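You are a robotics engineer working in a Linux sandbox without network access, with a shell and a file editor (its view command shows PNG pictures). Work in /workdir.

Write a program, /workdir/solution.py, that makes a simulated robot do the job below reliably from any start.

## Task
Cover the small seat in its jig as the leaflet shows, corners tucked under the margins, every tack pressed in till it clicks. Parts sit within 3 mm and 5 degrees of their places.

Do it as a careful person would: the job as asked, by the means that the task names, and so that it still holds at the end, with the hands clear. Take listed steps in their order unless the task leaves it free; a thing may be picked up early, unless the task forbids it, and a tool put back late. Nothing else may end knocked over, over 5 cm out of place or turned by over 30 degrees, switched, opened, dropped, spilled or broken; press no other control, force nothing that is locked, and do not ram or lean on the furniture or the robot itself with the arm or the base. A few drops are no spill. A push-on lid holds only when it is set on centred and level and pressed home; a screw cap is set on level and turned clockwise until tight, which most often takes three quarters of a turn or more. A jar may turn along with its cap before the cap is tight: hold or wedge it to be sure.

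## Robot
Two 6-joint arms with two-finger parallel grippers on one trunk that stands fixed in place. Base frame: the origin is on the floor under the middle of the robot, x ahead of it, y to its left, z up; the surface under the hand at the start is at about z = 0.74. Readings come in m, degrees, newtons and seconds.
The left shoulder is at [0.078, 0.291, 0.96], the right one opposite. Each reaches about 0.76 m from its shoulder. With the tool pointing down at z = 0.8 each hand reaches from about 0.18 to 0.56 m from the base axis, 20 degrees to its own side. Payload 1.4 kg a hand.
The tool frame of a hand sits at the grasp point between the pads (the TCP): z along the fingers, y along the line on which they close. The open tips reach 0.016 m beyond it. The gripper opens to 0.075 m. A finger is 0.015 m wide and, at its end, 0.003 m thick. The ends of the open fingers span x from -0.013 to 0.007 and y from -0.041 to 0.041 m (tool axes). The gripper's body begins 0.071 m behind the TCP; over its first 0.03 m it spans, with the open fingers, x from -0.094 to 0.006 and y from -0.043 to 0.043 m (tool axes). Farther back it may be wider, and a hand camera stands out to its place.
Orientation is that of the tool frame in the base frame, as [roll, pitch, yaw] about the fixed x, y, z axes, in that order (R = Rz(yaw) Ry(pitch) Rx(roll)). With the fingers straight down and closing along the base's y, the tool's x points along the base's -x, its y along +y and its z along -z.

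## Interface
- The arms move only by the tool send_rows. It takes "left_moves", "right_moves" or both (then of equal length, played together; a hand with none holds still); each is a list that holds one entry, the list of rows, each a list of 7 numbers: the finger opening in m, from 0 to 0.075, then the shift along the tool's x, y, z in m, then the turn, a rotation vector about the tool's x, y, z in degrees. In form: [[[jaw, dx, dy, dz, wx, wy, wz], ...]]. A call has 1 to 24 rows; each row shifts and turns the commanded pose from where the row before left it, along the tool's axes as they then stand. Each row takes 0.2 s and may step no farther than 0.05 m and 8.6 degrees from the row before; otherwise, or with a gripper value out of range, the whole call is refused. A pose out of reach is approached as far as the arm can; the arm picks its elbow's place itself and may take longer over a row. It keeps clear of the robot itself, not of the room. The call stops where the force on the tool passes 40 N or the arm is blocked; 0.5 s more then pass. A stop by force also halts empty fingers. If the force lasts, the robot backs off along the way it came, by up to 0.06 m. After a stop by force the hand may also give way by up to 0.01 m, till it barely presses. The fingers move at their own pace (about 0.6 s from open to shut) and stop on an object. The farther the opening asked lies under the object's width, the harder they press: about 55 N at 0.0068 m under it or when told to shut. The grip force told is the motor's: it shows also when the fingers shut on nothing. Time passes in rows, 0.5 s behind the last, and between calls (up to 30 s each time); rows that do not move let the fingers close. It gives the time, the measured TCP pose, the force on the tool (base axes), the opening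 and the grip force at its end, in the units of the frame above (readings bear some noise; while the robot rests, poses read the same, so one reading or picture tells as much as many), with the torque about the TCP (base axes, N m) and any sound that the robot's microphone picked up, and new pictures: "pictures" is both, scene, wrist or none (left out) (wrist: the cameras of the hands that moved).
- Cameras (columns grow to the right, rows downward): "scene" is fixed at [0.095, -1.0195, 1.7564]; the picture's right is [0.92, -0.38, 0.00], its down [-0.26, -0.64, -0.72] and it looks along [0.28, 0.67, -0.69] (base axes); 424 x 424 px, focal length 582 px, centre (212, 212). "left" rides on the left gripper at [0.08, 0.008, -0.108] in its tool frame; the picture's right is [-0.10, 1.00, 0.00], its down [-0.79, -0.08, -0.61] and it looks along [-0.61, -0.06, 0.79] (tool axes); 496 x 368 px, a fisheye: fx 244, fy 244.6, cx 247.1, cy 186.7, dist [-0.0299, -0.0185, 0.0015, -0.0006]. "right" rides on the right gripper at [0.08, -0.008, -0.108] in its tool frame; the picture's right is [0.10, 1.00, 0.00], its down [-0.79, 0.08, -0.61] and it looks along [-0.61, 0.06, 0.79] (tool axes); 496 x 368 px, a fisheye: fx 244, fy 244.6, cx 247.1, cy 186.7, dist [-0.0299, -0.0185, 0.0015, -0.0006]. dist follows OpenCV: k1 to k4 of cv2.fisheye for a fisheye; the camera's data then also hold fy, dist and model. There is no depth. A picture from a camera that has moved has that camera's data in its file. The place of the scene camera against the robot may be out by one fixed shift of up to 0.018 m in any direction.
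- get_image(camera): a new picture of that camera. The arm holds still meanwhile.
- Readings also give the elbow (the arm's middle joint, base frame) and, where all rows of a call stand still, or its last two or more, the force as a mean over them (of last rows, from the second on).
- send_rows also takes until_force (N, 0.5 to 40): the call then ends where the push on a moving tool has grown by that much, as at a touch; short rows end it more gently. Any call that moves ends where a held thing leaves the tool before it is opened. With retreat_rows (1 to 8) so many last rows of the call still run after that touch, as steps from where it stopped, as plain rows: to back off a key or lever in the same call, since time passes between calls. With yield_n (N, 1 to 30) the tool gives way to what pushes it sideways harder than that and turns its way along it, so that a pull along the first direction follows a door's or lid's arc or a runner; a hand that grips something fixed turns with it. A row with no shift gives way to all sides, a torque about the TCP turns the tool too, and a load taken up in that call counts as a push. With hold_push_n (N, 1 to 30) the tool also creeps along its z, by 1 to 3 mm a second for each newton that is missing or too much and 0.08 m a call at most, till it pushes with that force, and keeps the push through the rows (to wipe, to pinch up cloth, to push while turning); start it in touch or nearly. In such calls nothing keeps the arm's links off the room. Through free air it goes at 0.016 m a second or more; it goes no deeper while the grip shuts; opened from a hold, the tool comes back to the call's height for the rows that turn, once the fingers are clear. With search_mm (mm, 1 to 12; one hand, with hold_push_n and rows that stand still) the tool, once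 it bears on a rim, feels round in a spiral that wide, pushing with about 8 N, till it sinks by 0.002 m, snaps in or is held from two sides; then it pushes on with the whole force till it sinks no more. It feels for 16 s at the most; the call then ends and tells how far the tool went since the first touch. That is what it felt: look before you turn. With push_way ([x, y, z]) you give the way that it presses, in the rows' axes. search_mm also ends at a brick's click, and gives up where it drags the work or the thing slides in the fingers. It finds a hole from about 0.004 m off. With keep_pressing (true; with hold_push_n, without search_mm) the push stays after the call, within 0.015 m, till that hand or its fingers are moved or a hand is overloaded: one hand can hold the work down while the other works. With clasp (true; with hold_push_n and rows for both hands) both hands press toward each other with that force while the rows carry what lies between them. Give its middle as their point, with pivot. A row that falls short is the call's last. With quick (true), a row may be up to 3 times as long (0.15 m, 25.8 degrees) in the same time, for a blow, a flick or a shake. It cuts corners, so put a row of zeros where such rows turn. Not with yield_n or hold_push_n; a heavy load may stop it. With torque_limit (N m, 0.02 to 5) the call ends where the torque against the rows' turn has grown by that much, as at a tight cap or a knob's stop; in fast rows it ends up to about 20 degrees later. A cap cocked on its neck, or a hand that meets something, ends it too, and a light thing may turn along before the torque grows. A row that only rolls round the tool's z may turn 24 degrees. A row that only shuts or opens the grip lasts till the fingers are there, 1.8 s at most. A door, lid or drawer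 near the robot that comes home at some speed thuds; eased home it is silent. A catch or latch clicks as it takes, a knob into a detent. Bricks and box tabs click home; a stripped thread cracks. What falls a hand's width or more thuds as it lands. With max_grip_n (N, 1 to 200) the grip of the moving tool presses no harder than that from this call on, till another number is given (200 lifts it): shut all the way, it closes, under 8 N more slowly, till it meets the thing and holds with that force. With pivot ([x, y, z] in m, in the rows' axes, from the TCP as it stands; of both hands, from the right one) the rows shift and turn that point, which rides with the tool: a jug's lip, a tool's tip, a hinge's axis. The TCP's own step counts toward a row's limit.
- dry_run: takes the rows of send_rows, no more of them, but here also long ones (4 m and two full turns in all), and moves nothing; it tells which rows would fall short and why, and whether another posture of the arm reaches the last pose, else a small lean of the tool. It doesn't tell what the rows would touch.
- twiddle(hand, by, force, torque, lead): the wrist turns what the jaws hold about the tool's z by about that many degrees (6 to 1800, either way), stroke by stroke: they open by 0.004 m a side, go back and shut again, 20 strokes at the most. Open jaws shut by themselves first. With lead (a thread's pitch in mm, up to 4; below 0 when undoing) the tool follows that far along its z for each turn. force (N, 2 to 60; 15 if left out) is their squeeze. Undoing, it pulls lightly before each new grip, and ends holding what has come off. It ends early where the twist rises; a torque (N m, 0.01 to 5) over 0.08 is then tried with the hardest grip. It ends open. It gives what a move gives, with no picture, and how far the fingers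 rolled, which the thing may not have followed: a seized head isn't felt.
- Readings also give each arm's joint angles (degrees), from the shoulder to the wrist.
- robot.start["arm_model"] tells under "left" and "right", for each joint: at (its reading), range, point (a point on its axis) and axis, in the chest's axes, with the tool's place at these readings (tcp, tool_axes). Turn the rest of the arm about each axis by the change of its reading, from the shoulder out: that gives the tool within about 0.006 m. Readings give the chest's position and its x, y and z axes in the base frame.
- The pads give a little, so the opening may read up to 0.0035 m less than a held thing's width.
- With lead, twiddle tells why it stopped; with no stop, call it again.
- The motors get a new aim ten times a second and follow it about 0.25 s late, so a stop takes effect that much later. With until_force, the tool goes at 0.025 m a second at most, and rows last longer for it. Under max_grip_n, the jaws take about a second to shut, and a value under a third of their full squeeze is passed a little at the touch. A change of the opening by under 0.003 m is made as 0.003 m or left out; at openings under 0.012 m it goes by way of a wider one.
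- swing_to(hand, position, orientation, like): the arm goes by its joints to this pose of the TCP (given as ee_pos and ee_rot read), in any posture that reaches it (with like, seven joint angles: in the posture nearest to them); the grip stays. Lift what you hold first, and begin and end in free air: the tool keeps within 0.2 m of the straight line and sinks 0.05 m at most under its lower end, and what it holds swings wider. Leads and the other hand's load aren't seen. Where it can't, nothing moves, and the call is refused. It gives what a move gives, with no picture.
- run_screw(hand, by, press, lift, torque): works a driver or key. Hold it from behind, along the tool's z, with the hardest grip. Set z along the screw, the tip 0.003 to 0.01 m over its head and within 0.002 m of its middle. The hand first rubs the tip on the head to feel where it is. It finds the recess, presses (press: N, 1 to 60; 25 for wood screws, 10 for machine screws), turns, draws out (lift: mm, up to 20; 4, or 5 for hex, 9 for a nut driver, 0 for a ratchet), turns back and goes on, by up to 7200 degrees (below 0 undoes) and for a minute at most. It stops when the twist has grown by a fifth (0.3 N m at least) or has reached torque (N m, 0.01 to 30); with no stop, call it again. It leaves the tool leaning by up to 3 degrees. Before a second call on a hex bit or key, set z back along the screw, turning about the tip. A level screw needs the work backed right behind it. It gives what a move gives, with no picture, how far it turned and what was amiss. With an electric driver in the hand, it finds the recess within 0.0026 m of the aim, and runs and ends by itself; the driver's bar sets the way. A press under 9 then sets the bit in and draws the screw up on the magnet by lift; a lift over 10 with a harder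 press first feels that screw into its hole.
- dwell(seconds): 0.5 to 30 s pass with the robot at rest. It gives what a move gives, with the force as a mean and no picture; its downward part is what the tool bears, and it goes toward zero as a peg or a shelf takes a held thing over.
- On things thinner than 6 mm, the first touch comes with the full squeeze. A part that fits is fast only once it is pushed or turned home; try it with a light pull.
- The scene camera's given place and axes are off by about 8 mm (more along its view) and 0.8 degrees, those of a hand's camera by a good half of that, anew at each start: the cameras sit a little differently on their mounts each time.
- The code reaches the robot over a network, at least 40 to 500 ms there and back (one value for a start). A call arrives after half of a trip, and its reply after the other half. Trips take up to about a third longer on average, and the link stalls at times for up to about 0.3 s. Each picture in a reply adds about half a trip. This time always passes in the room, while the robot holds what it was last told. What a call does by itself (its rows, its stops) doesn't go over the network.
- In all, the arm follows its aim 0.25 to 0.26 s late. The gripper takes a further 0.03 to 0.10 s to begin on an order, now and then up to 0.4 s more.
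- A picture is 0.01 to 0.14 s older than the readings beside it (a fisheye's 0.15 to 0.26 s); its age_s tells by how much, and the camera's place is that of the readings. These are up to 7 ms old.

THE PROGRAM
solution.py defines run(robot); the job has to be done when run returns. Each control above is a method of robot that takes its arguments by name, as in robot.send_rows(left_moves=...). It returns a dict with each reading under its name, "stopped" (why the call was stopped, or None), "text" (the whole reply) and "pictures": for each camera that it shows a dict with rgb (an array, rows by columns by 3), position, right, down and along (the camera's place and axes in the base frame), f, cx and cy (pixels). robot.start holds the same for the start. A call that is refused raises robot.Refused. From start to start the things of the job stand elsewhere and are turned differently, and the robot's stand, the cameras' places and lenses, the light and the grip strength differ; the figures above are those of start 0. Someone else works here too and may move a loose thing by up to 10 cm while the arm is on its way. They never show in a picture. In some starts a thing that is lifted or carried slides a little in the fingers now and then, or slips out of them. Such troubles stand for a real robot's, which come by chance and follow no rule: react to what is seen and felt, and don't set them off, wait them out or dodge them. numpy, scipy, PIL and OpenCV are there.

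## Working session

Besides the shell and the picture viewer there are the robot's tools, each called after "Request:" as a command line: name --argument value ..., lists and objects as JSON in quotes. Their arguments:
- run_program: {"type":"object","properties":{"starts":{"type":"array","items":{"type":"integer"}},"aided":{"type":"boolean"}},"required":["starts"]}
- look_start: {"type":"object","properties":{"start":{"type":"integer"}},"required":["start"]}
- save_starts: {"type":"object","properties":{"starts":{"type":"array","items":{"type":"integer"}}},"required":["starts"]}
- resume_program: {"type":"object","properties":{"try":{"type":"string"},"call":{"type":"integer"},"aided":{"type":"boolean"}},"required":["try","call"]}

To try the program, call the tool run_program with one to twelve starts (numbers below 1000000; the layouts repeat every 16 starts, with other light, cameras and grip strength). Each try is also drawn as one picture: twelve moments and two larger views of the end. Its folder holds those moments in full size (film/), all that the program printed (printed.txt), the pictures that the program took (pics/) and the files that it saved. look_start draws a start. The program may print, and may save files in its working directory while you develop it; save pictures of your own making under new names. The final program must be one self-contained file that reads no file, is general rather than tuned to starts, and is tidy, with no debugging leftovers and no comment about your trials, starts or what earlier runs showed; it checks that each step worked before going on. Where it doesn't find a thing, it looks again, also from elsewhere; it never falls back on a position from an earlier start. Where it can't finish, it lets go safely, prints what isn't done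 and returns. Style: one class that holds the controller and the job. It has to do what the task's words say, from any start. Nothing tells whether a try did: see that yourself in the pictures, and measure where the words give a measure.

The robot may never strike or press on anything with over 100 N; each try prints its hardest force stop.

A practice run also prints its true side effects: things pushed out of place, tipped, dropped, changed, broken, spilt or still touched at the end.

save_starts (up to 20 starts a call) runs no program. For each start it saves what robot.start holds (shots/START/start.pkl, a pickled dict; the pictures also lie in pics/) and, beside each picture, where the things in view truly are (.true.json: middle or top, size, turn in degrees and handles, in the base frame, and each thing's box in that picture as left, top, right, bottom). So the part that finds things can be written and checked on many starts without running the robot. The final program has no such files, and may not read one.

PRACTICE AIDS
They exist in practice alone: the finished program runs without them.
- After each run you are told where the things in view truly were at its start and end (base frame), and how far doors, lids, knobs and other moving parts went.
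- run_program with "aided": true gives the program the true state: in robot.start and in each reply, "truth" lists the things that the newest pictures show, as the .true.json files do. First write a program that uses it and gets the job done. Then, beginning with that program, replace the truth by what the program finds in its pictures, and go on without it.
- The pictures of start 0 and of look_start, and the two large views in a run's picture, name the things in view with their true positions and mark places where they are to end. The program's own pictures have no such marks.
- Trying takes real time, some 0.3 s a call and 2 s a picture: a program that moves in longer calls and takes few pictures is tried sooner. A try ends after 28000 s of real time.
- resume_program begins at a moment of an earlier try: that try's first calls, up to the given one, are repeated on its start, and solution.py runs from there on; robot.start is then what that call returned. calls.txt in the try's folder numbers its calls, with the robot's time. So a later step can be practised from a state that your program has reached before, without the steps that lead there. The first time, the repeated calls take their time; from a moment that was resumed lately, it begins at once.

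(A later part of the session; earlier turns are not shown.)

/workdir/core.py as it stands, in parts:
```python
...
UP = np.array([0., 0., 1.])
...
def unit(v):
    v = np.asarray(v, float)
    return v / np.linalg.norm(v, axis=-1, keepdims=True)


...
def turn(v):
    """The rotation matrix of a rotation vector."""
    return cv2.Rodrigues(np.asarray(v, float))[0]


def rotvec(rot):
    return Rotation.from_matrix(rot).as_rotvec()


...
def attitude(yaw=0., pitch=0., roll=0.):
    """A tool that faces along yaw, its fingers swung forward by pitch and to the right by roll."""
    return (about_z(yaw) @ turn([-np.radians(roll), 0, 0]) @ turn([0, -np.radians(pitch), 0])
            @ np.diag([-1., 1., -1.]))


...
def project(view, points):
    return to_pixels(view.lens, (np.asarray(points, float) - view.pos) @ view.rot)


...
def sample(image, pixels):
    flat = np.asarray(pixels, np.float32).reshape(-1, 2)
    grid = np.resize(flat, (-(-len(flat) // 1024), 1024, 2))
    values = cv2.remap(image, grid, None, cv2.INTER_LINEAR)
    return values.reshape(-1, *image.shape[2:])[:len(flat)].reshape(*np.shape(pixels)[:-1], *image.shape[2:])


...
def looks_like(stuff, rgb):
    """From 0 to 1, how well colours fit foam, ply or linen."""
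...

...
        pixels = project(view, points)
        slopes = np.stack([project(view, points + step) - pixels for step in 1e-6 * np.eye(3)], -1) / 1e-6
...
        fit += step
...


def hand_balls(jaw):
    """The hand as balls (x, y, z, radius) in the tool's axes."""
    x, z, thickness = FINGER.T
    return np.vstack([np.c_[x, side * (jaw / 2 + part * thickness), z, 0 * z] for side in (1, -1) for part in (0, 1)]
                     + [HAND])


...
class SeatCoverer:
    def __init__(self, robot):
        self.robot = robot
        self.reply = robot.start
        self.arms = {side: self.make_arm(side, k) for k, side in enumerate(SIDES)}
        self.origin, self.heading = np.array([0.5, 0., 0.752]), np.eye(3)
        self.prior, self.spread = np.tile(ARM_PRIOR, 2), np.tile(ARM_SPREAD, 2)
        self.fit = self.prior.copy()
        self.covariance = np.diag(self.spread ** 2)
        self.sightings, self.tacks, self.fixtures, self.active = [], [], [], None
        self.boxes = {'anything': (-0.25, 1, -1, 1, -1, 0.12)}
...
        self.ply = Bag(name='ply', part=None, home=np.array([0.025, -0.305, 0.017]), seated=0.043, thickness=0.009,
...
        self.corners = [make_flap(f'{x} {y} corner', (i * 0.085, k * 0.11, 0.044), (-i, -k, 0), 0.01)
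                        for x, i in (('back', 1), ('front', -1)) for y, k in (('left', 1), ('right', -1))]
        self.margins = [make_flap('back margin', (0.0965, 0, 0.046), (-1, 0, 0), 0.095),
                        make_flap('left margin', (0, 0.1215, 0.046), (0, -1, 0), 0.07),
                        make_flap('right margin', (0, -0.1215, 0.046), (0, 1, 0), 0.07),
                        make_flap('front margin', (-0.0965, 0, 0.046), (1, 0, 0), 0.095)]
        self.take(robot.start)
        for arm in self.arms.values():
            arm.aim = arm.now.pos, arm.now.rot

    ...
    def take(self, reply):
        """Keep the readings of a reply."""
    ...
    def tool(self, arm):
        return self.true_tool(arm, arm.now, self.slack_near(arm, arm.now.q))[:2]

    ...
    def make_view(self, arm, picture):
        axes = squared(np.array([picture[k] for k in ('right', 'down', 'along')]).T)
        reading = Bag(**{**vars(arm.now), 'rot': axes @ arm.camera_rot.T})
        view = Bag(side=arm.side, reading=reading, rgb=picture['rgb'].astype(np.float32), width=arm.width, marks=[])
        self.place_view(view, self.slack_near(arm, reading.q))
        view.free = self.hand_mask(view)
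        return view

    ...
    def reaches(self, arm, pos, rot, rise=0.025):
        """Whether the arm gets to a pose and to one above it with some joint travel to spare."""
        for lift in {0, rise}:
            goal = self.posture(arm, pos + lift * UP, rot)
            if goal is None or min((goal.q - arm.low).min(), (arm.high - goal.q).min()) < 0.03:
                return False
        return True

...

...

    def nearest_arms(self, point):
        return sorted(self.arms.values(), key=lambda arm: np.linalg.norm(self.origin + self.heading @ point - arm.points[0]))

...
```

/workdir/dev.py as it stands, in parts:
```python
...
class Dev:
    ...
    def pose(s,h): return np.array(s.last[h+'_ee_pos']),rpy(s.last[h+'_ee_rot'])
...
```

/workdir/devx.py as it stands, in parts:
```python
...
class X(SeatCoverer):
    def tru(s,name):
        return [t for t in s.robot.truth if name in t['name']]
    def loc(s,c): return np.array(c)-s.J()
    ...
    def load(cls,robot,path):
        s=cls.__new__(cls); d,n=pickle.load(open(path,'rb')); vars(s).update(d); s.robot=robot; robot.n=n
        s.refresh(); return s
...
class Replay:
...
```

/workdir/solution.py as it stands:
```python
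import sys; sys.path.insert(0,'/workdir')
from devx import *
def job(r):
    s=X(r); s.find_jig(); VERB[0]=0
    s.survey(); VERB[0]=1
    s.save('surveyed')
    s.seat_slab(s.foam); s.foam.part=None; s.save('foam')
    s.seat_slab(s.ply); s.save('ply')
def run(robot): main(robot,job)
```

```bash
cd /workdir && python3 - <<'E'
s=open('core.py').read()
a=s.index('    def in_range(self'); b=s.index('    def nearest_arms(self')
s=s[:a]+'''    def stretch(self, arm, pos, rot):
        """How far the wrist would be from the shoulder at a pose."""
        wrist = self.origin + self.heading @ (pos - rot @ [0.044, 0, 0.1665]) - arm.points[0]
        out, fingers = unit(wrist * [1, 1, 0]), self.heading @ rot[:, 2]
        return np.linalg.norm(wrist - 0.074 * unit(out * (fingers @ out) + UP * fingers[2]) - 0.02 * out - 0.041 * UP)

    def above(self, arm, pos, rot, rise):
        """A place over a pose, drawn back as far as the arm needs, or None."""
        places = (pos + [-back, 0, rise] for back in (0, 0.02, 0.04, 0.06))
        return next((place for place in places if self.reaches(arm, place, rot, 0)), None)

'''+s[b:]
s=s.replace('''def hand_balls(jaw):''','''def outline_fit(view, slab, pos, rot):
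    """Correct a slab's pose by its outline in a picture; None if too little of the outline fits."""
    stuff = looks_like(slab.name, cv2.GaussianBlur(view.rgb, (0, 0), 0.7)).astype(np.float32)
    sides = [(way, half, length) for way, half, length in zip(np.eye(3)[:2], slab.half, slab.half[::-1] - 0.03)]
    outward = np.array([sign * way for way, _, _ in sides for sign in (1, -1) for _ in range(15)])
    edges = np.array([sign * half * way + along * np.cross(UP, way) for way, half, length in sides for sign in (1, -1)
                      for along in np.linspace(-length, length, 15)])
    spread, fit = np.array([0.004, 0.004, 0.003, 0.05, 0.1, 0.04]), np.zeros(6)
    for reach in (40, 30, 18, 10, 6, 6):
        middle, axes = pos + fit[:3], turn(fit[3:]) @ rot
        faced = ((axes.T @ (view.pos - middle) - edges) * outward).sum(1) > 0
        points = middle + (edges - np.outer(faced, slab.thickness * UP)) @ axes.T
        pixels = project(view, points)
        slopes = np.stack([project(view, points + step) - pixels for step in 1e-6 * np.eye(3)], -1) / 1e-6
        normals = unit(np.einsum('nij,nj->ni', slopes, np.cross(UP, outward) @ axes.T))[:, ::-1] * [1, -1]
        normals *= np.sign(((pixels - project(view, middle)) * normals).sum(1))[:, None]
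        steps = np.arange(-reach - 3, reach + 3.1, 0.5)
        lines = pixels[:, None] + steps[:, None] * normals[:, None]
        values, free = sample(stuff, lines), sample(view.free, lines)
        falls = (values[:, :-8] - values[:, 8:]) * free[:, :-8] * free[:, 8:]
        falls = cv2.blur(falls, (7, 1)) * (1 - 0.3 * np.abs(steps[4:-4]) / reach)
        pulls = np.einsum('ni,nij->nj', normals, slopes)
        jac = np.c_[pulls, np.cross(points - middle, pulls)]
        miss, step = steps[4:-4][falls.argmax(1)], np.zeros(6)
        for blur in (reach, reach / 3, reach / 6):
            weights = (falls.max(1) > 0.4) / (1 + ((miss - jac @ step) / blur) ** 2) ** 2
            normal = (jac.T * weights) @ jac + np.diag(spread ** -2.)
            step = np.linalg.solve(normal, (jac.T * weights) @ miss - fit / spread ** 2)
        fit += step
    return (pos + fit[:3], turn(fit[3:]) @ rot) if weights.sum() > 15 else None


def hand_balls(jaw):''')
s=s.replace("depth=0.016, squeeze=12, drop=0.016)","half=np.array([0.0935, 0.1185]), depth=0.015, squeeze=12, drop=0.016)")
s=s.replace("depth=0.012, squeeze=35,","half=np.array([0.094, 0.119]), depth=0.012, squeeze=35,")
open('core.py','w').write(s)
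E
cat > t16.py <<'E'
from devx import *
import devx,core
devx.OUT=open('/dev/null','w')
for run,side,calls in (('018_start0','left',(29,30,35)),('018_start0','right',(46,47,52)),('018_start1','left',(31,32,37)),('018_start1','right',(48,49,52,61,62,67)),('015_start4','right',(36,37))):
    rp=Replay(run); s=X.load(rp,f'runs/{run}/surveyed.pkl'); a=s.arms[side]
    for c in calls:
        r=rp.log[c][2]; s.take(r); rp.truth=r['truth']; v=s.make_view(a,r['pictures'][side])
        slab=s.ply if a.width<0.029 and r[side+'_grip_force']>20 else s.foam
        p,R=s.tool(a); q=outline_fit(v,slab,p+[0.005,0,-0.002 if slab is s.foam else -0.005],np.eye(3))
        t=s.tru(slab.name)[0]
        print(run,c,slab.name,None if q is None else (((q[0]-q[1][:,2]*slab.thickness/2)*1000).round(1),np.degrees(rotvec(q[1])).round(1)),(s.loc(t['centre'])*1000).round(),t['yaw']+90,t['tilt'])
s=X.load(rp,'runs/018_start4/surveyed.pkl')
for a in s.arms.values():
  o=[]
  for yaw,pitch,roll,z in ((0,0,0,0.03),(0,20,0,0.13),(0,40,0,0.05),(40,30,0,0.1),(-40,30,10,0.1),(90,0,30,0.05),(0,55,0,0.06)):
    for r in np.arange(0.78,0.3,-0.002):
        foot=s.heading.T@(a.points[0]-s.origin); p=np.r_[foot[:2]+[r,0],z]; R=attitude(yaw,pitch,roll)
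        if s.stretch(a,p,R)<0.56 and s.reaches(a,p,R,0): o.append((round(r,3),s.stretch(a,p,R).round(4))); break
  print(np.array(o).T)
E
python3 t16.py
```

```text
018_start0 29 foam (array([ 19.3, 307.3, 115.6]), array([4.3, 1.6, 1.3])) [ 23. 306. 107.] 0.0 1
018_start0 30 foam (array([ -1.7,   2.6, 117.7]), array([3.4, 1.6, 1.3])) [ -2.   2. 112.] 0.0 0
018_start0 35 foam (array([ 0.5,  3. , 67.9]), array([ 0. ,  0.2, -0.2])) [-3.  1. 68.] 0.0 0
018_start0 46 ply (array([  16.9, -301.9,   92.3]), array([ 0. ,  3.1, -0.2])) [  17. -303.   90.] 0.0 2
018_start0 47 ply (array([-6. ,  1.1, 95.4]), array([-0.8,  1.1,  0. ])) [-7.  1. 95.] 0.0 1
018_start0 52 ply (array([-1. ,  0.7, 56.8]), array([-0.2,  2.3, -0.2])) [-2.  0. 56.] 0.0 2
018_start1 31 foam (array([ 17. , 306.9, 115.6]), array([4.5, 0.6, 1.5])) [ 25. 305. 104.] 0.0 6
018_start1 32 foam (array([  1.1,   1.7, 110.2]), array([ 0.3, -6.6, -0.4])) [ -1.   0. 111.] 0.0 7
018_start1 37 foam (array([ 5. ,  0.4, 65.6]), array([-0.9, -5.4, -0.9])) [ 1.  0. 65.] 0.0 6
018_start1 48 foam (array([  1.3,  -3.2, 105.1]), array([ -0. , -10.9,  -0.5])) [ -1.  -2. 105.] 0.0 11
018_start1 49 foam (array([  1.3,  -1.2, 114.3]), array([0.9, 1.8, 0.3])) [  0.   0. 115.] 0.0 2
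018_start1 52 foam (array([ 1.5,  1.2, 67.4]), array([0.4, 2.5, 0.2])) [-1. -1. 67.] 0.0 2
018_start1 61 ply (array([  17.4, -301.6,   88.7]), array([-0.3,  2.8, -0.3])) [  17. -304.   88.] 0.0 2
018_start1 62 ply (array([-4.5, -3.3, 93.7]), array([-0.5,  2.2,  0.2])) [-6. -3. 94.] 0.0 2
018_start1 67 ply (array([ 0.7,  0.6, 55.5]), array([-0.7, -0.4,  0.2])) [-1.  1. 55.] 0.0 1
015_start4 36 foam (array([ 29.4, 307.3, 105.4]), array([1.6, 1.4, 1.3])) [ 26. 305. 105.] 0.0 1
015_start4 37 foam (array([ -5.1,   1. , 111.8]), array([3.7, 4.4, 5.9])) [  1.  -1. 107.] -1.0 2
[[0.484  0.546  0.65   0.578  0.55   0.648  0.702 ]
 [0.5119 0.5119 0.5121 0.5114 0.5121 0.5121 0.5109]]
[[0.484  0.548  0.65   0.578  0.55   0.65   0.704 ]
 [0.5119 0.5138 0.5121 0.5114 0.5121 0.514  0.5129]]
```

```bash
cd /workdir; ls; wc -l core.py devx.py solution.py; sed -n 1,420p core.py
```

```text
__pycache__
cal1.py
cal2.py
core.py
dev.py
devx.py
jl.py
kin.py
lg.py
mont.py
old_core1.py
old_core2.py
pics
reach.py
runs
shots
so.sh
solution.py
start0
t1.py
t10.py
t11.py
t12.py
t13.py
t14.py
t15.py
t16.py
t2.py
t3.py
t4.py
t5.py
t6.py
t7.py
t8.py
t9.py
v
vis.py
 1271 core.py
  100 devx.py
    9 solution.py
 1380 total
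from types import SimpleNamespace as Bag

import cv2
import numpy as np
from scipy.linalg import solve_triangular
from scipy.spatial.transform import Rotation

SIDES = ('left', 'right')
JOINTS = [0, 1, 3, 4, 5, 6]
UP = np.array([0., 0., 1.])
TIP = 0.016

# The jig's frame: origin on the mat under the middle of the seat, x away from the robot, z up.
RACK_HOLES = np.array([(-0.145, s * 0.305 + k * 0.045, 0.015) for s in (1, -1) for k in range(-2, 3)])
PLY_HOLES = np.array([(s * 0.076, k * 0.06, 0.) for s in (1, -1) for k in (-1, 0, 1)]
                     + [(s * 0.03, k * 0.101, 0.) for s in (1, -1) for k in (1, -1)])

FINGER_HOLES = np.array([(0., 0.029, 0.), (0., -0.029, 0.)])
FINGER_HOLE_RADIUS, EYELET_RADIUS, EYELET_OUT, FLAP_LENGTH = 0.016, 0.0057, 0.0205, 0.035
LEANS = [(0, 0, 0)] + [(0, k, 0) for k in (-21, -14, -7, 7, 14, 21)] + [(k, 0, 0) for k in (-16, -8, 8, 16)]
SLAB_CORNERS = np.array([(i * 0.094, k * 0.119, 0.) for i in (1, -1) for k in (1, -1)])
CIRCLE = np.array([(np.cos(a), np.sin(a)) for a in np.arange(32) * np.pi / 16])
TABLE, TABLE_EDGE, MAT_FRONT, MAT_SIDE = -0.012, -0.236, -0.21, 0.44
FIXTURES = [(TABLE_EDGE, 1, -1, 1, -1, TABLE), (MAT_FRONT, 0.15, -MAT_SIDE, MAT_SIDE, -1, 0),
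            (-0.157, -0.133, 0.1925, 0.4175, -1, 0.015), (-0.157, -0.133, -0.4175, -0.1925, -1, 0.015),
            (0.16, 1, -0.22, 0.22, -1, 0.06), (0.185, 1, -0.22, 0.22, -1, 0.14), (0.22, 1, -0.22, 0.22, -1, 0.32)]
MAT_COLOUR = np.array([74., 90., 78.], np.float32)
HEAD_RADIUS, HEAD_HALF, PIN_RADIUS, PIN_END = 0.008, 0.004, 0.0018, 0.018
STEEP, CARRY, RIM = 33, 0.098, 0.046
SURVEY = [(-0.05, 0.3, 0.13, 0, 5), (-0.12, 0.3, 0.09, 0, 0), (-0.11, 0.28, 0.1, 60, 10), (-0.11, 0.3, 0.1, -70, 5),
          (-0.03, 0.305, 0.1, 0, 25), (-0.13, 0.22, 0.09, -20, -15), (-0.1, 0.16, 0.14, -50, 10),
          (-0.08, 0.08, 0.16, -35, 25), (-0.03, 0.04, 0.14, -25, 38)]
FINGERTIP = np.array([0.005, 0., 0.0165])

# A finger's outline in the tool's axes: x, z and its thickness there.
FINGER = np.array([(0.006, -0.051, 0.023), (0.006, -0.03, 0.014), (0.006, -0.015, 0.008), (0.006, -0.006, 0.006),
                   (0.006, 0., 0.0045), (0.006, 0.005, 0.0037), (0.006, 0.01, 0.003), (0.006, 0.0145, 0.0025),
                   (0.002, 0.0165, 0.0025), (-0.004, 0.0165, 0.0025), (-0.009, 0.014, 0.0025), (-0.013, 0.011, 0.003),
                   (-0.018, 0.007, 0.0035), (-0.024, 0.002, 0.0045), (-0.033, -0.005, 0.006), (-0.048, -0.017, 0.009),
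                   (-0.07, -0.034, 0.016), (-0.092, -0.051, 0.023)])
# Balls (x, y, z, radius) that cover the rest of the hand: the rail, the motor, the wrist and the camera.
HAND = np.array([(x, y, -0.08, 0.02) for x in (-0.012, -0.044, -0.078) for y in (-0.032, 0, 0.032)]
                + [(-0.044, 0, -0.125, 0.036), (-0.044, 0, -0.19, 0.055), (0.086, 0, -0.117, 0.012)]
                + [(x, 0, -0.12, 0.008) for x in (0.01, 0.035, 0.06)])

# An arm's errors: joint zeros, camera shift and turn, base shift and tilt, sag, link lengths, play, lens.
ZERO, SHIFT, TURN, BASE, TILT, SAG, LINK, PLAY, LENS = (
    slice(a, b) for a, b in zip((0, 6, 9, 12, 15, 17, 21, 23, 26), (6, 9, 12, 15, 17, 21, 23, 26, 29)))
ARM_PRIOR = np.r_[np.zeros(17), np.radians([0.03, 0.1, 0.8, 0.8]), 0, 0, np.radians([0.11, 0.04, 0.04]), 0, 0.5, 0.5]
ARM_SPREAD = np.r_[np.radians([2, 1, 1, 1.2, 1.2, 4]), [0.003] * 3, np.radians([0.4] * 3), [0.015] * 3,
                   np.radians([1, 1]), np.radians([0.08, 0.12, 0.4, 1]), 0.001, 0.001, np.radians([0.05] * 3),
                   0.002, 0.4, 0.4]
STIFFNESS = np.array([80., 80., 80., 10., 10., 10.])
QUIVER = np.radians([1.8, 2.4, 1.2])
SLACK = np.radians([0.06, 0.04, 0.05, 0.1, 0.08, 0.08])


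def unit(v):
    v = np.asarray(v, float)
    return v / np.linalg.norm(v, axis=-1, keepdims=True)


def skew(v):
    return np.array([[0, -v[2], v[1]], [v[2], 0, -v[0]], [-v[1], v[0], 0]])


def turn(v):
    """The rotation matrix of a rotation vector."""
    return cv2.Rodrigues(np.asarray(v, float))[0]


def rotvec(rot):
    return Rotation.from_matrix(rot).as_rotvec()


def squared(rot):
    u, _, v = np.linalg.svd(rot)
    return u @ v


def about_z(degrees):
    return turn(UP * np.radians(degrees))


def wrap(degrees):
    return (degrees + 180) % 360 - 180


def bearing(v):
    return np.degrees(np.arctan2(v[1], v[0]))


def attitude(yaw=0., pitch=0., roll=0.):
    """A tool that faces along yaw, its fingers swung forward by pitch and to the right by roll."""
    return (about_z(yaw) @ turn([-np.radians(roll), 0, 0]) @ turn([0, -np.radians(pitch), 0])
            @ np.diag([-1., 1., -1.]))


def forward(arm, q):
    """Tool place and axes, joint points and joint axes at the joint angles q (radians)."""
    rot, shift, points, axes = np.eye(3), np.zeros(3), [], []
    for point, axis, angle in zip(arm.points, arm.axes, q - arm.q0):
        points.append(rot @ point + shift)
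        axes.append(rot @ axis)
        rot = rot @ turn(axis * angle)
        shift = points[-1] - rot @ point
    return rot @ arm.tcp + shift, rot @ arm.tool, np.array(points), np.array(axes)


def inverse(arm, pos, rot, q):
    """Joint angles near q for a tool pose, or None."""
    last = np.inf
    for _ in range(40):
        p, r, points, axes = forward(arm, q)
        miss = np.r_[pos - p, 0.2 * rotvec(rot @ r.T)]
        size = np.linalg.norm(miss)
        if size < 2e-5:
            return q
        if abs(last - size) < 1e-5:
            break
        last = size
        jac = np.vstack([np.cross(axes, p - points).T, 0.2 * axes.T])
        step = np.linalg.solve(jac.T @ jac + 1e-6 * np.eye(6), jac.T @ miss)
        q = np.clip(q + step * min(1, 0.5 / np.abs(step).max()), arm.low, arm.high)
    return None


def weight_torques(rot, points, axes):
    """About what the arm's own weight puts on joints two to five."""
    masses = [((points[1] + points[2]) / 2, 1.3), ((points[2] + points[3]) / 2, 1.0), (points[3], 0.4),
              (points[4], 0.4), (points[5] + 0.03 * rot[:, 2], 0.7)]
    torques = []
    for j in range(1, 5):
        lever = sum(mass * (place - points[j]) for place, mass in masses[j - 1:])
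        torques.append(9.81 * (axes[j, 1] * lever[0] - axes[j, 0] * lever[1]))
    return np.array(torques)


def to_pixels(lens, points):
    """Pixels of points that are given in the camera's axes."""
    r = np.hypot(points[..., 0], points[..., 1]) + 1e-12
    angle = np.arctan2(r, points[..., 2])
    if lens.dist is None:
        bent = np.tan(np.minimum(angle, 1.5))
    else:
        bent = angle * np.polyval(np.r_[lens.dist[::-1], 1], np.minimum(angle, 1.6) ** 2)
    return points[..., :2] * (bent / r)[..., None] * lens.focal + lens.centre


def to_rays(lens, pixels):
    m = (np.asarray(pixels, float) - lens.centre) / lens.focal
    bent = np.linalg.norm(m, axis=-1) + 1e-12
    angle = np.arctan(bent)
    if lens.dist is not None:
        for _ in range(8):
            angle = bent / np.polyval(np.r_[lens.dist[::-1], 1], angle ** 2)
    return np.concatenate([m * (np.sin(angle) / bent)[..., None], np.cos(angle)[..., None]], -1)


def project(view, points):
    return to_pixels(view.lens, (np.asarray(points, float) - view.pos) @ view.rot)


def on_level(view, pixels, z):
    rays = to_rays(view.lens, pixels) @ view.rot.T
    return view.pos + rays * ((z - view.pos[2]) / np.minimum(rays[..., 2], -1e-6))[..., None]


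def sample(image, pixels):
    flat = np.asarray(pixels, np.float32).reshape(-1, 2)
    grid = np.resize(flat, (-(-len(flat) // 1024), 1024, 2))
    values = cv2.remap(image, grid, None, cv2.INTER_LINEAR)
    return values.reshape(-1, *image.shape[2:])[:len(flat)].reshape(*np.shape(pixels)[:-1], *image.shape[2:])


def wood_holes(rgb):
    """Middles of the small dark spots that have wood all round."""
    red = rgb[..., 0]
    ground = cv2.blur(cv2.morphologyEx(rgb, cv2.MORPH_CLOSE, cv2.getStructuringElement(cv2.MORPH_ELLIPSE, (17, 17))),
                      (5, 5))
    woody = (ground[..., 0] > 1.1 * ground[..., 1]) & (ground[..., 1] > 1.15 * ground[..., 2]) & (ground[..., 0] > 40)
    count, labels, boxes, _ = cv2.connectedComponentsWithStats(((red < 0.7 * ground[..., 0]) & woody).astype(np.uint8))
    found = []
    for i in range(1, count):
        x, y, w, h, area = boxes[i]
        if area < 3 or max(w, h) > 18 or min(x, y, red.shape[1] - x - w, red.shape[0] - y - h) < 4:
            continue
        window = np.s_[y - 3:y + h + 3, x - 3:x + w + 3]
        spot = (labels[window] == i).astype(np.uint8)
        inner = cv2.dilate(spot, np.ones((3, 3)))
        ring = rgb[window][cv2.dilate(spot, np.ones((5, 5))) > inner]
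        level = np.median(ring[:, 0])
        wood = (ring[:, 0] > 1.08 * ring[:, 1]) & (ring[:, 1] > 1.12 * ring[:, 2])
        weight = np.clip(0.92 - red[window] / level, 0, 0.45) * inner
        if wood.mean() > 0.95 and ring[:, 0].min() > 0.7 * level and weight.sum() > 1:
            rows, columns = np.mgrid[window]
            found.append([(weight * columns).sum() / weight.sum(), (weight * rows).sum() / weight.sum()])
    return np.array(found).reshape(-1, 2)


def match_pattern(pattern, seen, turns, reach, tolerance):
    """Lay a flat pattern on seen points: (score, pairs, turn, shift) of the best fit."""
    best = (0, [], 0, np.zeros(2))
    middle = pattern.mean(0)
    for angle in turns if len(seen) else ():
        turned = (pattern - middle) @ about_z(angle)[:2, :2].T + middle
        offsets = seen[None] - turned[:, None]
        shifts = offsets.reshape(-1, 2)
        shifts = shifts[np.linalg.norm(shifts, axis=1) < reach]
        if not len(shifts):
            continue
        gaps = np.linalg.norm(offsets[None] - shifts[:, None, None], axis=-1)
        scores = np.clip(1 - (gaps.min(2) / tolerance) ** 2, 0, 1).sum(1) - 0.3 * np.linalg.norm(shifts, axis=1) / reach
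        k = scores.argmax()
        if scores[k] > best[0]:
            pairs = [(i, row.argmin()) for i, row in enumerate(gaps[k]) if row.min() < tolerance]
            best = (scores[k], pairs, angle, shifts[k])
    return best


def ramp(values, low, high):
    return np.clip((values - low) / (high - low), 0, 1)


def looks_like(stuff, rgb):
    """From 0 to 1, how well colours fit foam, ply or linen."""
    red, green, blue = np.moveaxis(np.log(rgb + 4), -1, 0)
    if stuff == 'foam':
        return ramp(green - blue, 0.15, 0.25) * ramp(np.abs(red - green), 0.17, 0.12) * ramp(green, 3.9, 4.3)
    if stuff == 'ply':
        return ramp(red - blue, 0.36, 0.5) * ramp(red - green, 0.1, 0.17) * ramp(red, 3.7, 4.1)
    return ramp(np.abs(red - blue), 0.42, 0.3) * ramp(red - green, -0.12, -0.07) * ramp(green, 3.7, 4.1)


def ring_map(view, centre, axes, radius, reach, stuff):
    """Places in a plane round a centre, and how much each looks like the middle of a round opening in some stuff."""
    size = int(8 * reach / radius) + 1
    places = centre + np.mgrid[-size - 10:size + 11, -size - 10:size + 11].transpose(1, 2, 0) @ axes * radius / 8
    pixels = project(view, places)
    rgb, free = sample(view.rgb, pixels), sample(view.free, pixels)
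    colour, weight = np.log(rgb + 10), looks_like(stuff, rgb) * free
    total = 0
    for way in CIRCLE:
        inner, outer = (np.s_[i:i + 2 * size + 1, k:k + 2 * size + 1]
                        for i, k in (10 + np.round(r * way).astype(int) for r in (6.3, 9.9)))
        total += weight[outer] * free[inner] * np.tanh(np.linalg.norm(colour[outer] - colour[inner], axis=-1) / 0.35)
    return places[10:-10, 10:-10].reshape(-1, 3), cv2.blur(total / len(CIRCLE), (2, 2)).ravel()


def ring_middle(view, centre, axes, radius):
    """The exact middle of a round edge and the share of it that shows."""
    radii = radius * np.linspace(0.6, 1.4, 33)
    middles = (radii[1:] + radii[:-1]) / 2
    for width in (0.3, 0.2, 0.2):
        pixels = project(view, centre + radii[:, None, None] * (CIRCLE @ axes))
        rgb = sample(view.rgb, pixels)
        slopes = np.linalg.norm(np.diff(rgb, axis=0), axis=-1) * np.exp(-((middles / radius - 1) / width) ** 2 / 2)[:, None]
        edges = middles @ slopes ** 4 / ((slopes ** 4).sum(0) + 1e-9) - radius
        shows = sample(view.free, pixels[8:-8]).all(0) & (slopes.sum(0) > 0.1 * np.linalg.norm(rgb[-1], axis=-1))
        weights, design = 1. * shows, np.c_[CIRCLE, np.ones(len(CIRCLE))]
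        for _ in range(4):
            fit = np.linalg.solve((design.T * weights) @ design + np.diag([0.01, 0.01, 3]), (design.T * weights) @ edges)
            weights = shows / (1 + ((edges - design @ fit) / 0.0005) ** 2)
        centre = centre + fit[:2] @ axes
    return centre, weights.mean()


def outline_fit(view, slab, pos, rot):
    """Correct a slab's pose by its outline in a picture; None if too little of the outline fits."""
    stuff = looks_like(slab.name, cv2.GaussianBlur(view.rgb, (0, 0), 0.7)).astype(np.float32)
    sides = [(way, half, length) for way, half, length in zip(np.eye(3)[:2], slab.half, slab.half[::-1] - 0.03)]
    outward = np.array([sign * way for way, _, _ in sides for sign in (1, -1) for _ in range(15)])
    edges = np.array([sign * half * way + along * np.cross(UP, way) for way, half, length in sides for sign in (1, -1)
                      for along in np.linspace(-length, length, 15)])
    spread, fit = np.array([0.004, 0.004, 0.003, 0.05, 0.1, 0.04]), np.zeros(6)
    for reach in (40, 30, 18, 10, 6, 6):
        middle, axes = pos + fit[:3], turn(fit[3:]) @ rot
        faced = ((axes.T @ (view.pos - middle) - edges) * outward).sum(1) > 0
        points = middle + (edges - np.outer(faced, slab.thickness * UP)) @ axes.T
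        pixels = project(view, points)
        slopes = np.stack([project(view, points + step) - pixels for step in 1e-6 * np.eye(3)], -1) / 1e-6
        normals = unit(np.einsum('nij,nj->ni', slopes, np.cross(UP, outward) @ axes.T))[:, ::-1] * [1, -1]
        normals *= np.sign(((pixels - project(view, middle)) * normals).sum(1))[:, None]
        steps = np.arange(-reach - 3, reach + 3.1, 0.5)
        lines = pixels[:, None] + steps[:, None] * normals[:, None]
        values, free = sample(stuff, lines), sample(view.free, lines)
        falls = (values[:, :-8] - values[:, 8:]) * free[:, :-8] * free[:, 8:]
        falls = cv2.blur(falls, (7, 1)) * (1 - 0.3 * np.abs(steps[4:-4]) / reach)
        pulls = np.einsum('ni,nij->nj', normals, slopes)
        jac = np.c_[pulls, np.cross(points - middle, pulls)]
        miss, step = steps[4:-4][falls.argmax(1)], np.zeros(6)
        for blur in (reach, reach / 3, reach / 6):
            weights = (falls.max(1) > 0.4) / (1 + ((miss - jac @ step) / blur) ** 2) ** 2
            normal = (jac.T * weights) @ jac + np.diag(spread ** -2.)
            step = np.linalg.solve(normal, (jac.T * weights) @ miss - fit / spread ** 2)
        fit += step
    return (pos + fit[:3], turn(fit[3:]) @ rot) if weights.sum() > 15 else None


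def hand_balls(jaw):
    """The hand as balls (x, y, z, radius) in the tool's axes."""
    x, z, thickness = FINGER.T
    return np.vstack([np.c_[x, side * (jaw / 2 + part * thickness), z, 0 * z] for side in (1, -1) for part in (0, 1)]
                     + [HAND])


def slab_hold(pitch, roll, depth):
    """The tool's pose over the middle of a slab's top that has the fingertips in the middle of its holes."""
    rot = attitude(0, pitch, roll)
    outline = FINGER[:, :2] @ rot[:, ::2].T
    rim = outline[:, 2].min() + depth
    lowest = outline[:, 2].argmin()
    ends = [[np.interp(rim, half[:, 2], half[:, k]) for k in range(3)] for half in (outline[lowest:], outline[lowest::-1])]
    return -np.mean(ends, 0), rot


def bounds(points, margin):
    """The box under and round some points."""
    low, high = np.min(points, 0) - margin, np.max(points, 0) + margin
    return low[0], high[0], low[1], high[1], -1, high[2]


def box_gaps(points, boxes):
    """Distances from points to boxes (x, x, y, y, z, z); below zero inside."""
    outside = np.maximum(boxes[:, 0::2] - points[:, None], points[:, None] - boxes[:, 1::2])
    return np.linalg.norm(np.maximum(outside, 0), axis=-1) + np.minimum(outside.max(-1), 0)


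def tack_gaps(points, tack):
    along = (points - tack.head) @ tack.axis
    across = np.linalg.norm(points - tack.head - along[:, None] * tack.axis, axis=1)
    outside = np.c_[np.abs(along) - HEAD_HALF, across - HEAD_RADIUS]
    head = np.linalg.norm(np.maximum(outside, 0), axis=1) + np.minimum(outside.max(1), 0)
    return np.minimum(head, np.hypot(along - np.clip(along, 0, PIN_END - PIN_RADIUS), across) - PIN_RADIUS)


def tack_extent(axis, way):
    """How far a tack reaches from the middle of its head along a direction."""
    share = axis @ way
    return max(HEAD_HALF * abs(share) + HEAD_RADIUS * np.sqrt(max(1 - share ** 2, 0)), PIN_END * share)


def finger_extent(rot, way):
    """How far the fingers reach from the tool's point along a direction."""
    return (FINGER[:, :2] @ (way @ rot)[::2]).max()


def tack_axis(yaw, rise):
    yaw, rise = np.radians(yaw), np.radians(rise)
    return np.stack([np.cos(yaw) * np.cos(rise), np.sin(yaw) * np.cos(rise), np.sin(rise) + 0 * yaw], -1)


def tack_match(patch, heads, axes):
    """How much of a patch each tack pose (the head's middle, the way of the pin) explains; about 1 at best."""
    offsets = heads - patch.eye
    scale = (patch.distance / (offsets @ patch.ray))[:, None]
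    spots = (patch.grid[None] - (offsets @ patch.plane.T * scale)[:, None]) / scale[..., None]
    flat = axes @ patch.plane.T + 1e-9
    side_on, facing = np.linalg.norm(flat, axis=1)[:, None], -(axes @ patch.ray)[:, None]
    flat = flat / side_on
    along = spots[..., 0] * flat[:, :1] + spots[..., 1] * flat[:, 1:]
    across = np.abs(spots[..., 1] * flat[:, :1] - spots[..., 0] * flat[:, 1:])
    bulge = np.abs(facing) * np.sqrt(np.maximum(HEAD_RADIUS ** 2 - across ** 2, 0))
    head = ramp(np.maximum(across - HEAD_RADIUS, np.abs(along) - HEAD_HALF * side_on - bulge), 0.0007, -0.0007)
    nearest = np.clip(along, HEAD_HALF * side_on, (PIN_END - PIN_RADIUS) * side_on)
    pin = ramp(np.hypot(along - nearest, across) - PIN_RADIUS, 0.0007, -0.0007)
    pin = pin * (1 - head * (facing < 0))
    return (head * (1 - pin)) @ patch.head + pin @ patch.pin


def make_flap(name, pivot, inward, half):
    """A piece of linen that turns about a level line: upright at 0 degrees, folded in at 90."""
    pivot, inward = np.array(pivot, float), unit(inward)
    axis = np.cross(UP, inward)
    eyelets = [(hole @ axis) * axis + EYELET_OUT * UP for hole in PLY_HOLES if (hole - pivot) @ inward < 0.021]
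    return Bag(name=name, pivot=pivot, inward=inward, axis=axis, half=half, eyelets=np.array(eyelets), angle=-35.,
               part=None)


class Trouble(Exception):
    """A step that didn't work."""


class SeatCoverer:
    def __init__(self, robot):
        self.robot = robot
        self.reply = robot.start
        self.arms = {side: self.make_arm(side, k) for k, side in enumerate(SIDES)}
        self.origin, self.heading = np.array([0.5, 0., 0.752]), np.eye(3)
        self.prior, self.spread = np.tile(ARM_PRIOR, 2), np.tile(ARM_SPREAD, 2)
        self.fit = self.prior.copy()
        self.covariance = np.diag(self.spread ** 2)
        self.sightings, self.tacks, self.fixtures, self.active = [], [], [], None
        self.boxes = {'anything': (-0.25, 1, -1, 1, -1, 0.12)}
        self.foam = Bag(name='foam', part=None, home=np.array([0.025, 0.305, 0.038]), seated=0.034, thickness=0.03,
                        half=np.array([0.0935, 0.1185]), depth=0.015, squeeze=12, drop=0.016)
        self.ply = Bag(name='ply', part=None, home=np.array([0.025, -0.305, 0.017]), seated=0.043, thickness=0.009,
                       half=np.array([0.094, 0.119]), depth=0.012, squeeze=35, drop=0., covered=False)
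        self.corners = [make_flap(f'{x} {y} corner', (i * 0.085, k * 0.11, 0.044), (-i, -k, 0), 0.01)
                        for x, i in (('back', 1), ('front', -1)) for y, k in (('left', 1), ('right', -1))]
        self.margins = [make_flap('back margin', (0.0965, 0, 0.046), (-1, 0, 0), 0.095),
                        make_flap('left margin', (0, 0.1215, 0.046), (0, -1, 0), 0.07),
                        make_flap('right margin', (0, -0.1215, 0.046), (0, 1, 0), 0.07),
                        make_flap('front margin', (-0.0965, 0, 0.046), (1, 0, 0), 0.095)]
        self.take(robot.start)
        for arm in self.arms.values():
            arm.aim = arm.now.pos, arm.now.rot

    # ---------------------------------------------------------------- the arms and their errors

    def make_arm(self, side, index):
        start = self.robot.start
        model, picture = start['arm_model'][side], start['pictures'][side]
        chest, axes = np.array(start['chest position']), np.array(start['chest axes']).T
        limits = np.radians(model['range'])[JOINTS]
        arm = Bag(side=side, params=slice(index * len(ARM_PRIOR), (index + 1) * len(ARM_PRIOR)),
                  q0=np.radians(model['at'])[JOINTS], low=limits[:, 0] + 0.03, high=limits[:, 1] - 0.03,
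                  points=np.array(model['point'])[JOINTS] @ axes.T + chest,
                  axes=unit(np.array(model['axis'])[JOINTS] @ axes.T), tcp=axes @ model['tcp'] + chest,
                  tool=squared(axes @ np.array(model['tool_axes']).T), now=None, slack=np.zeros(6), slack_at=None,
```

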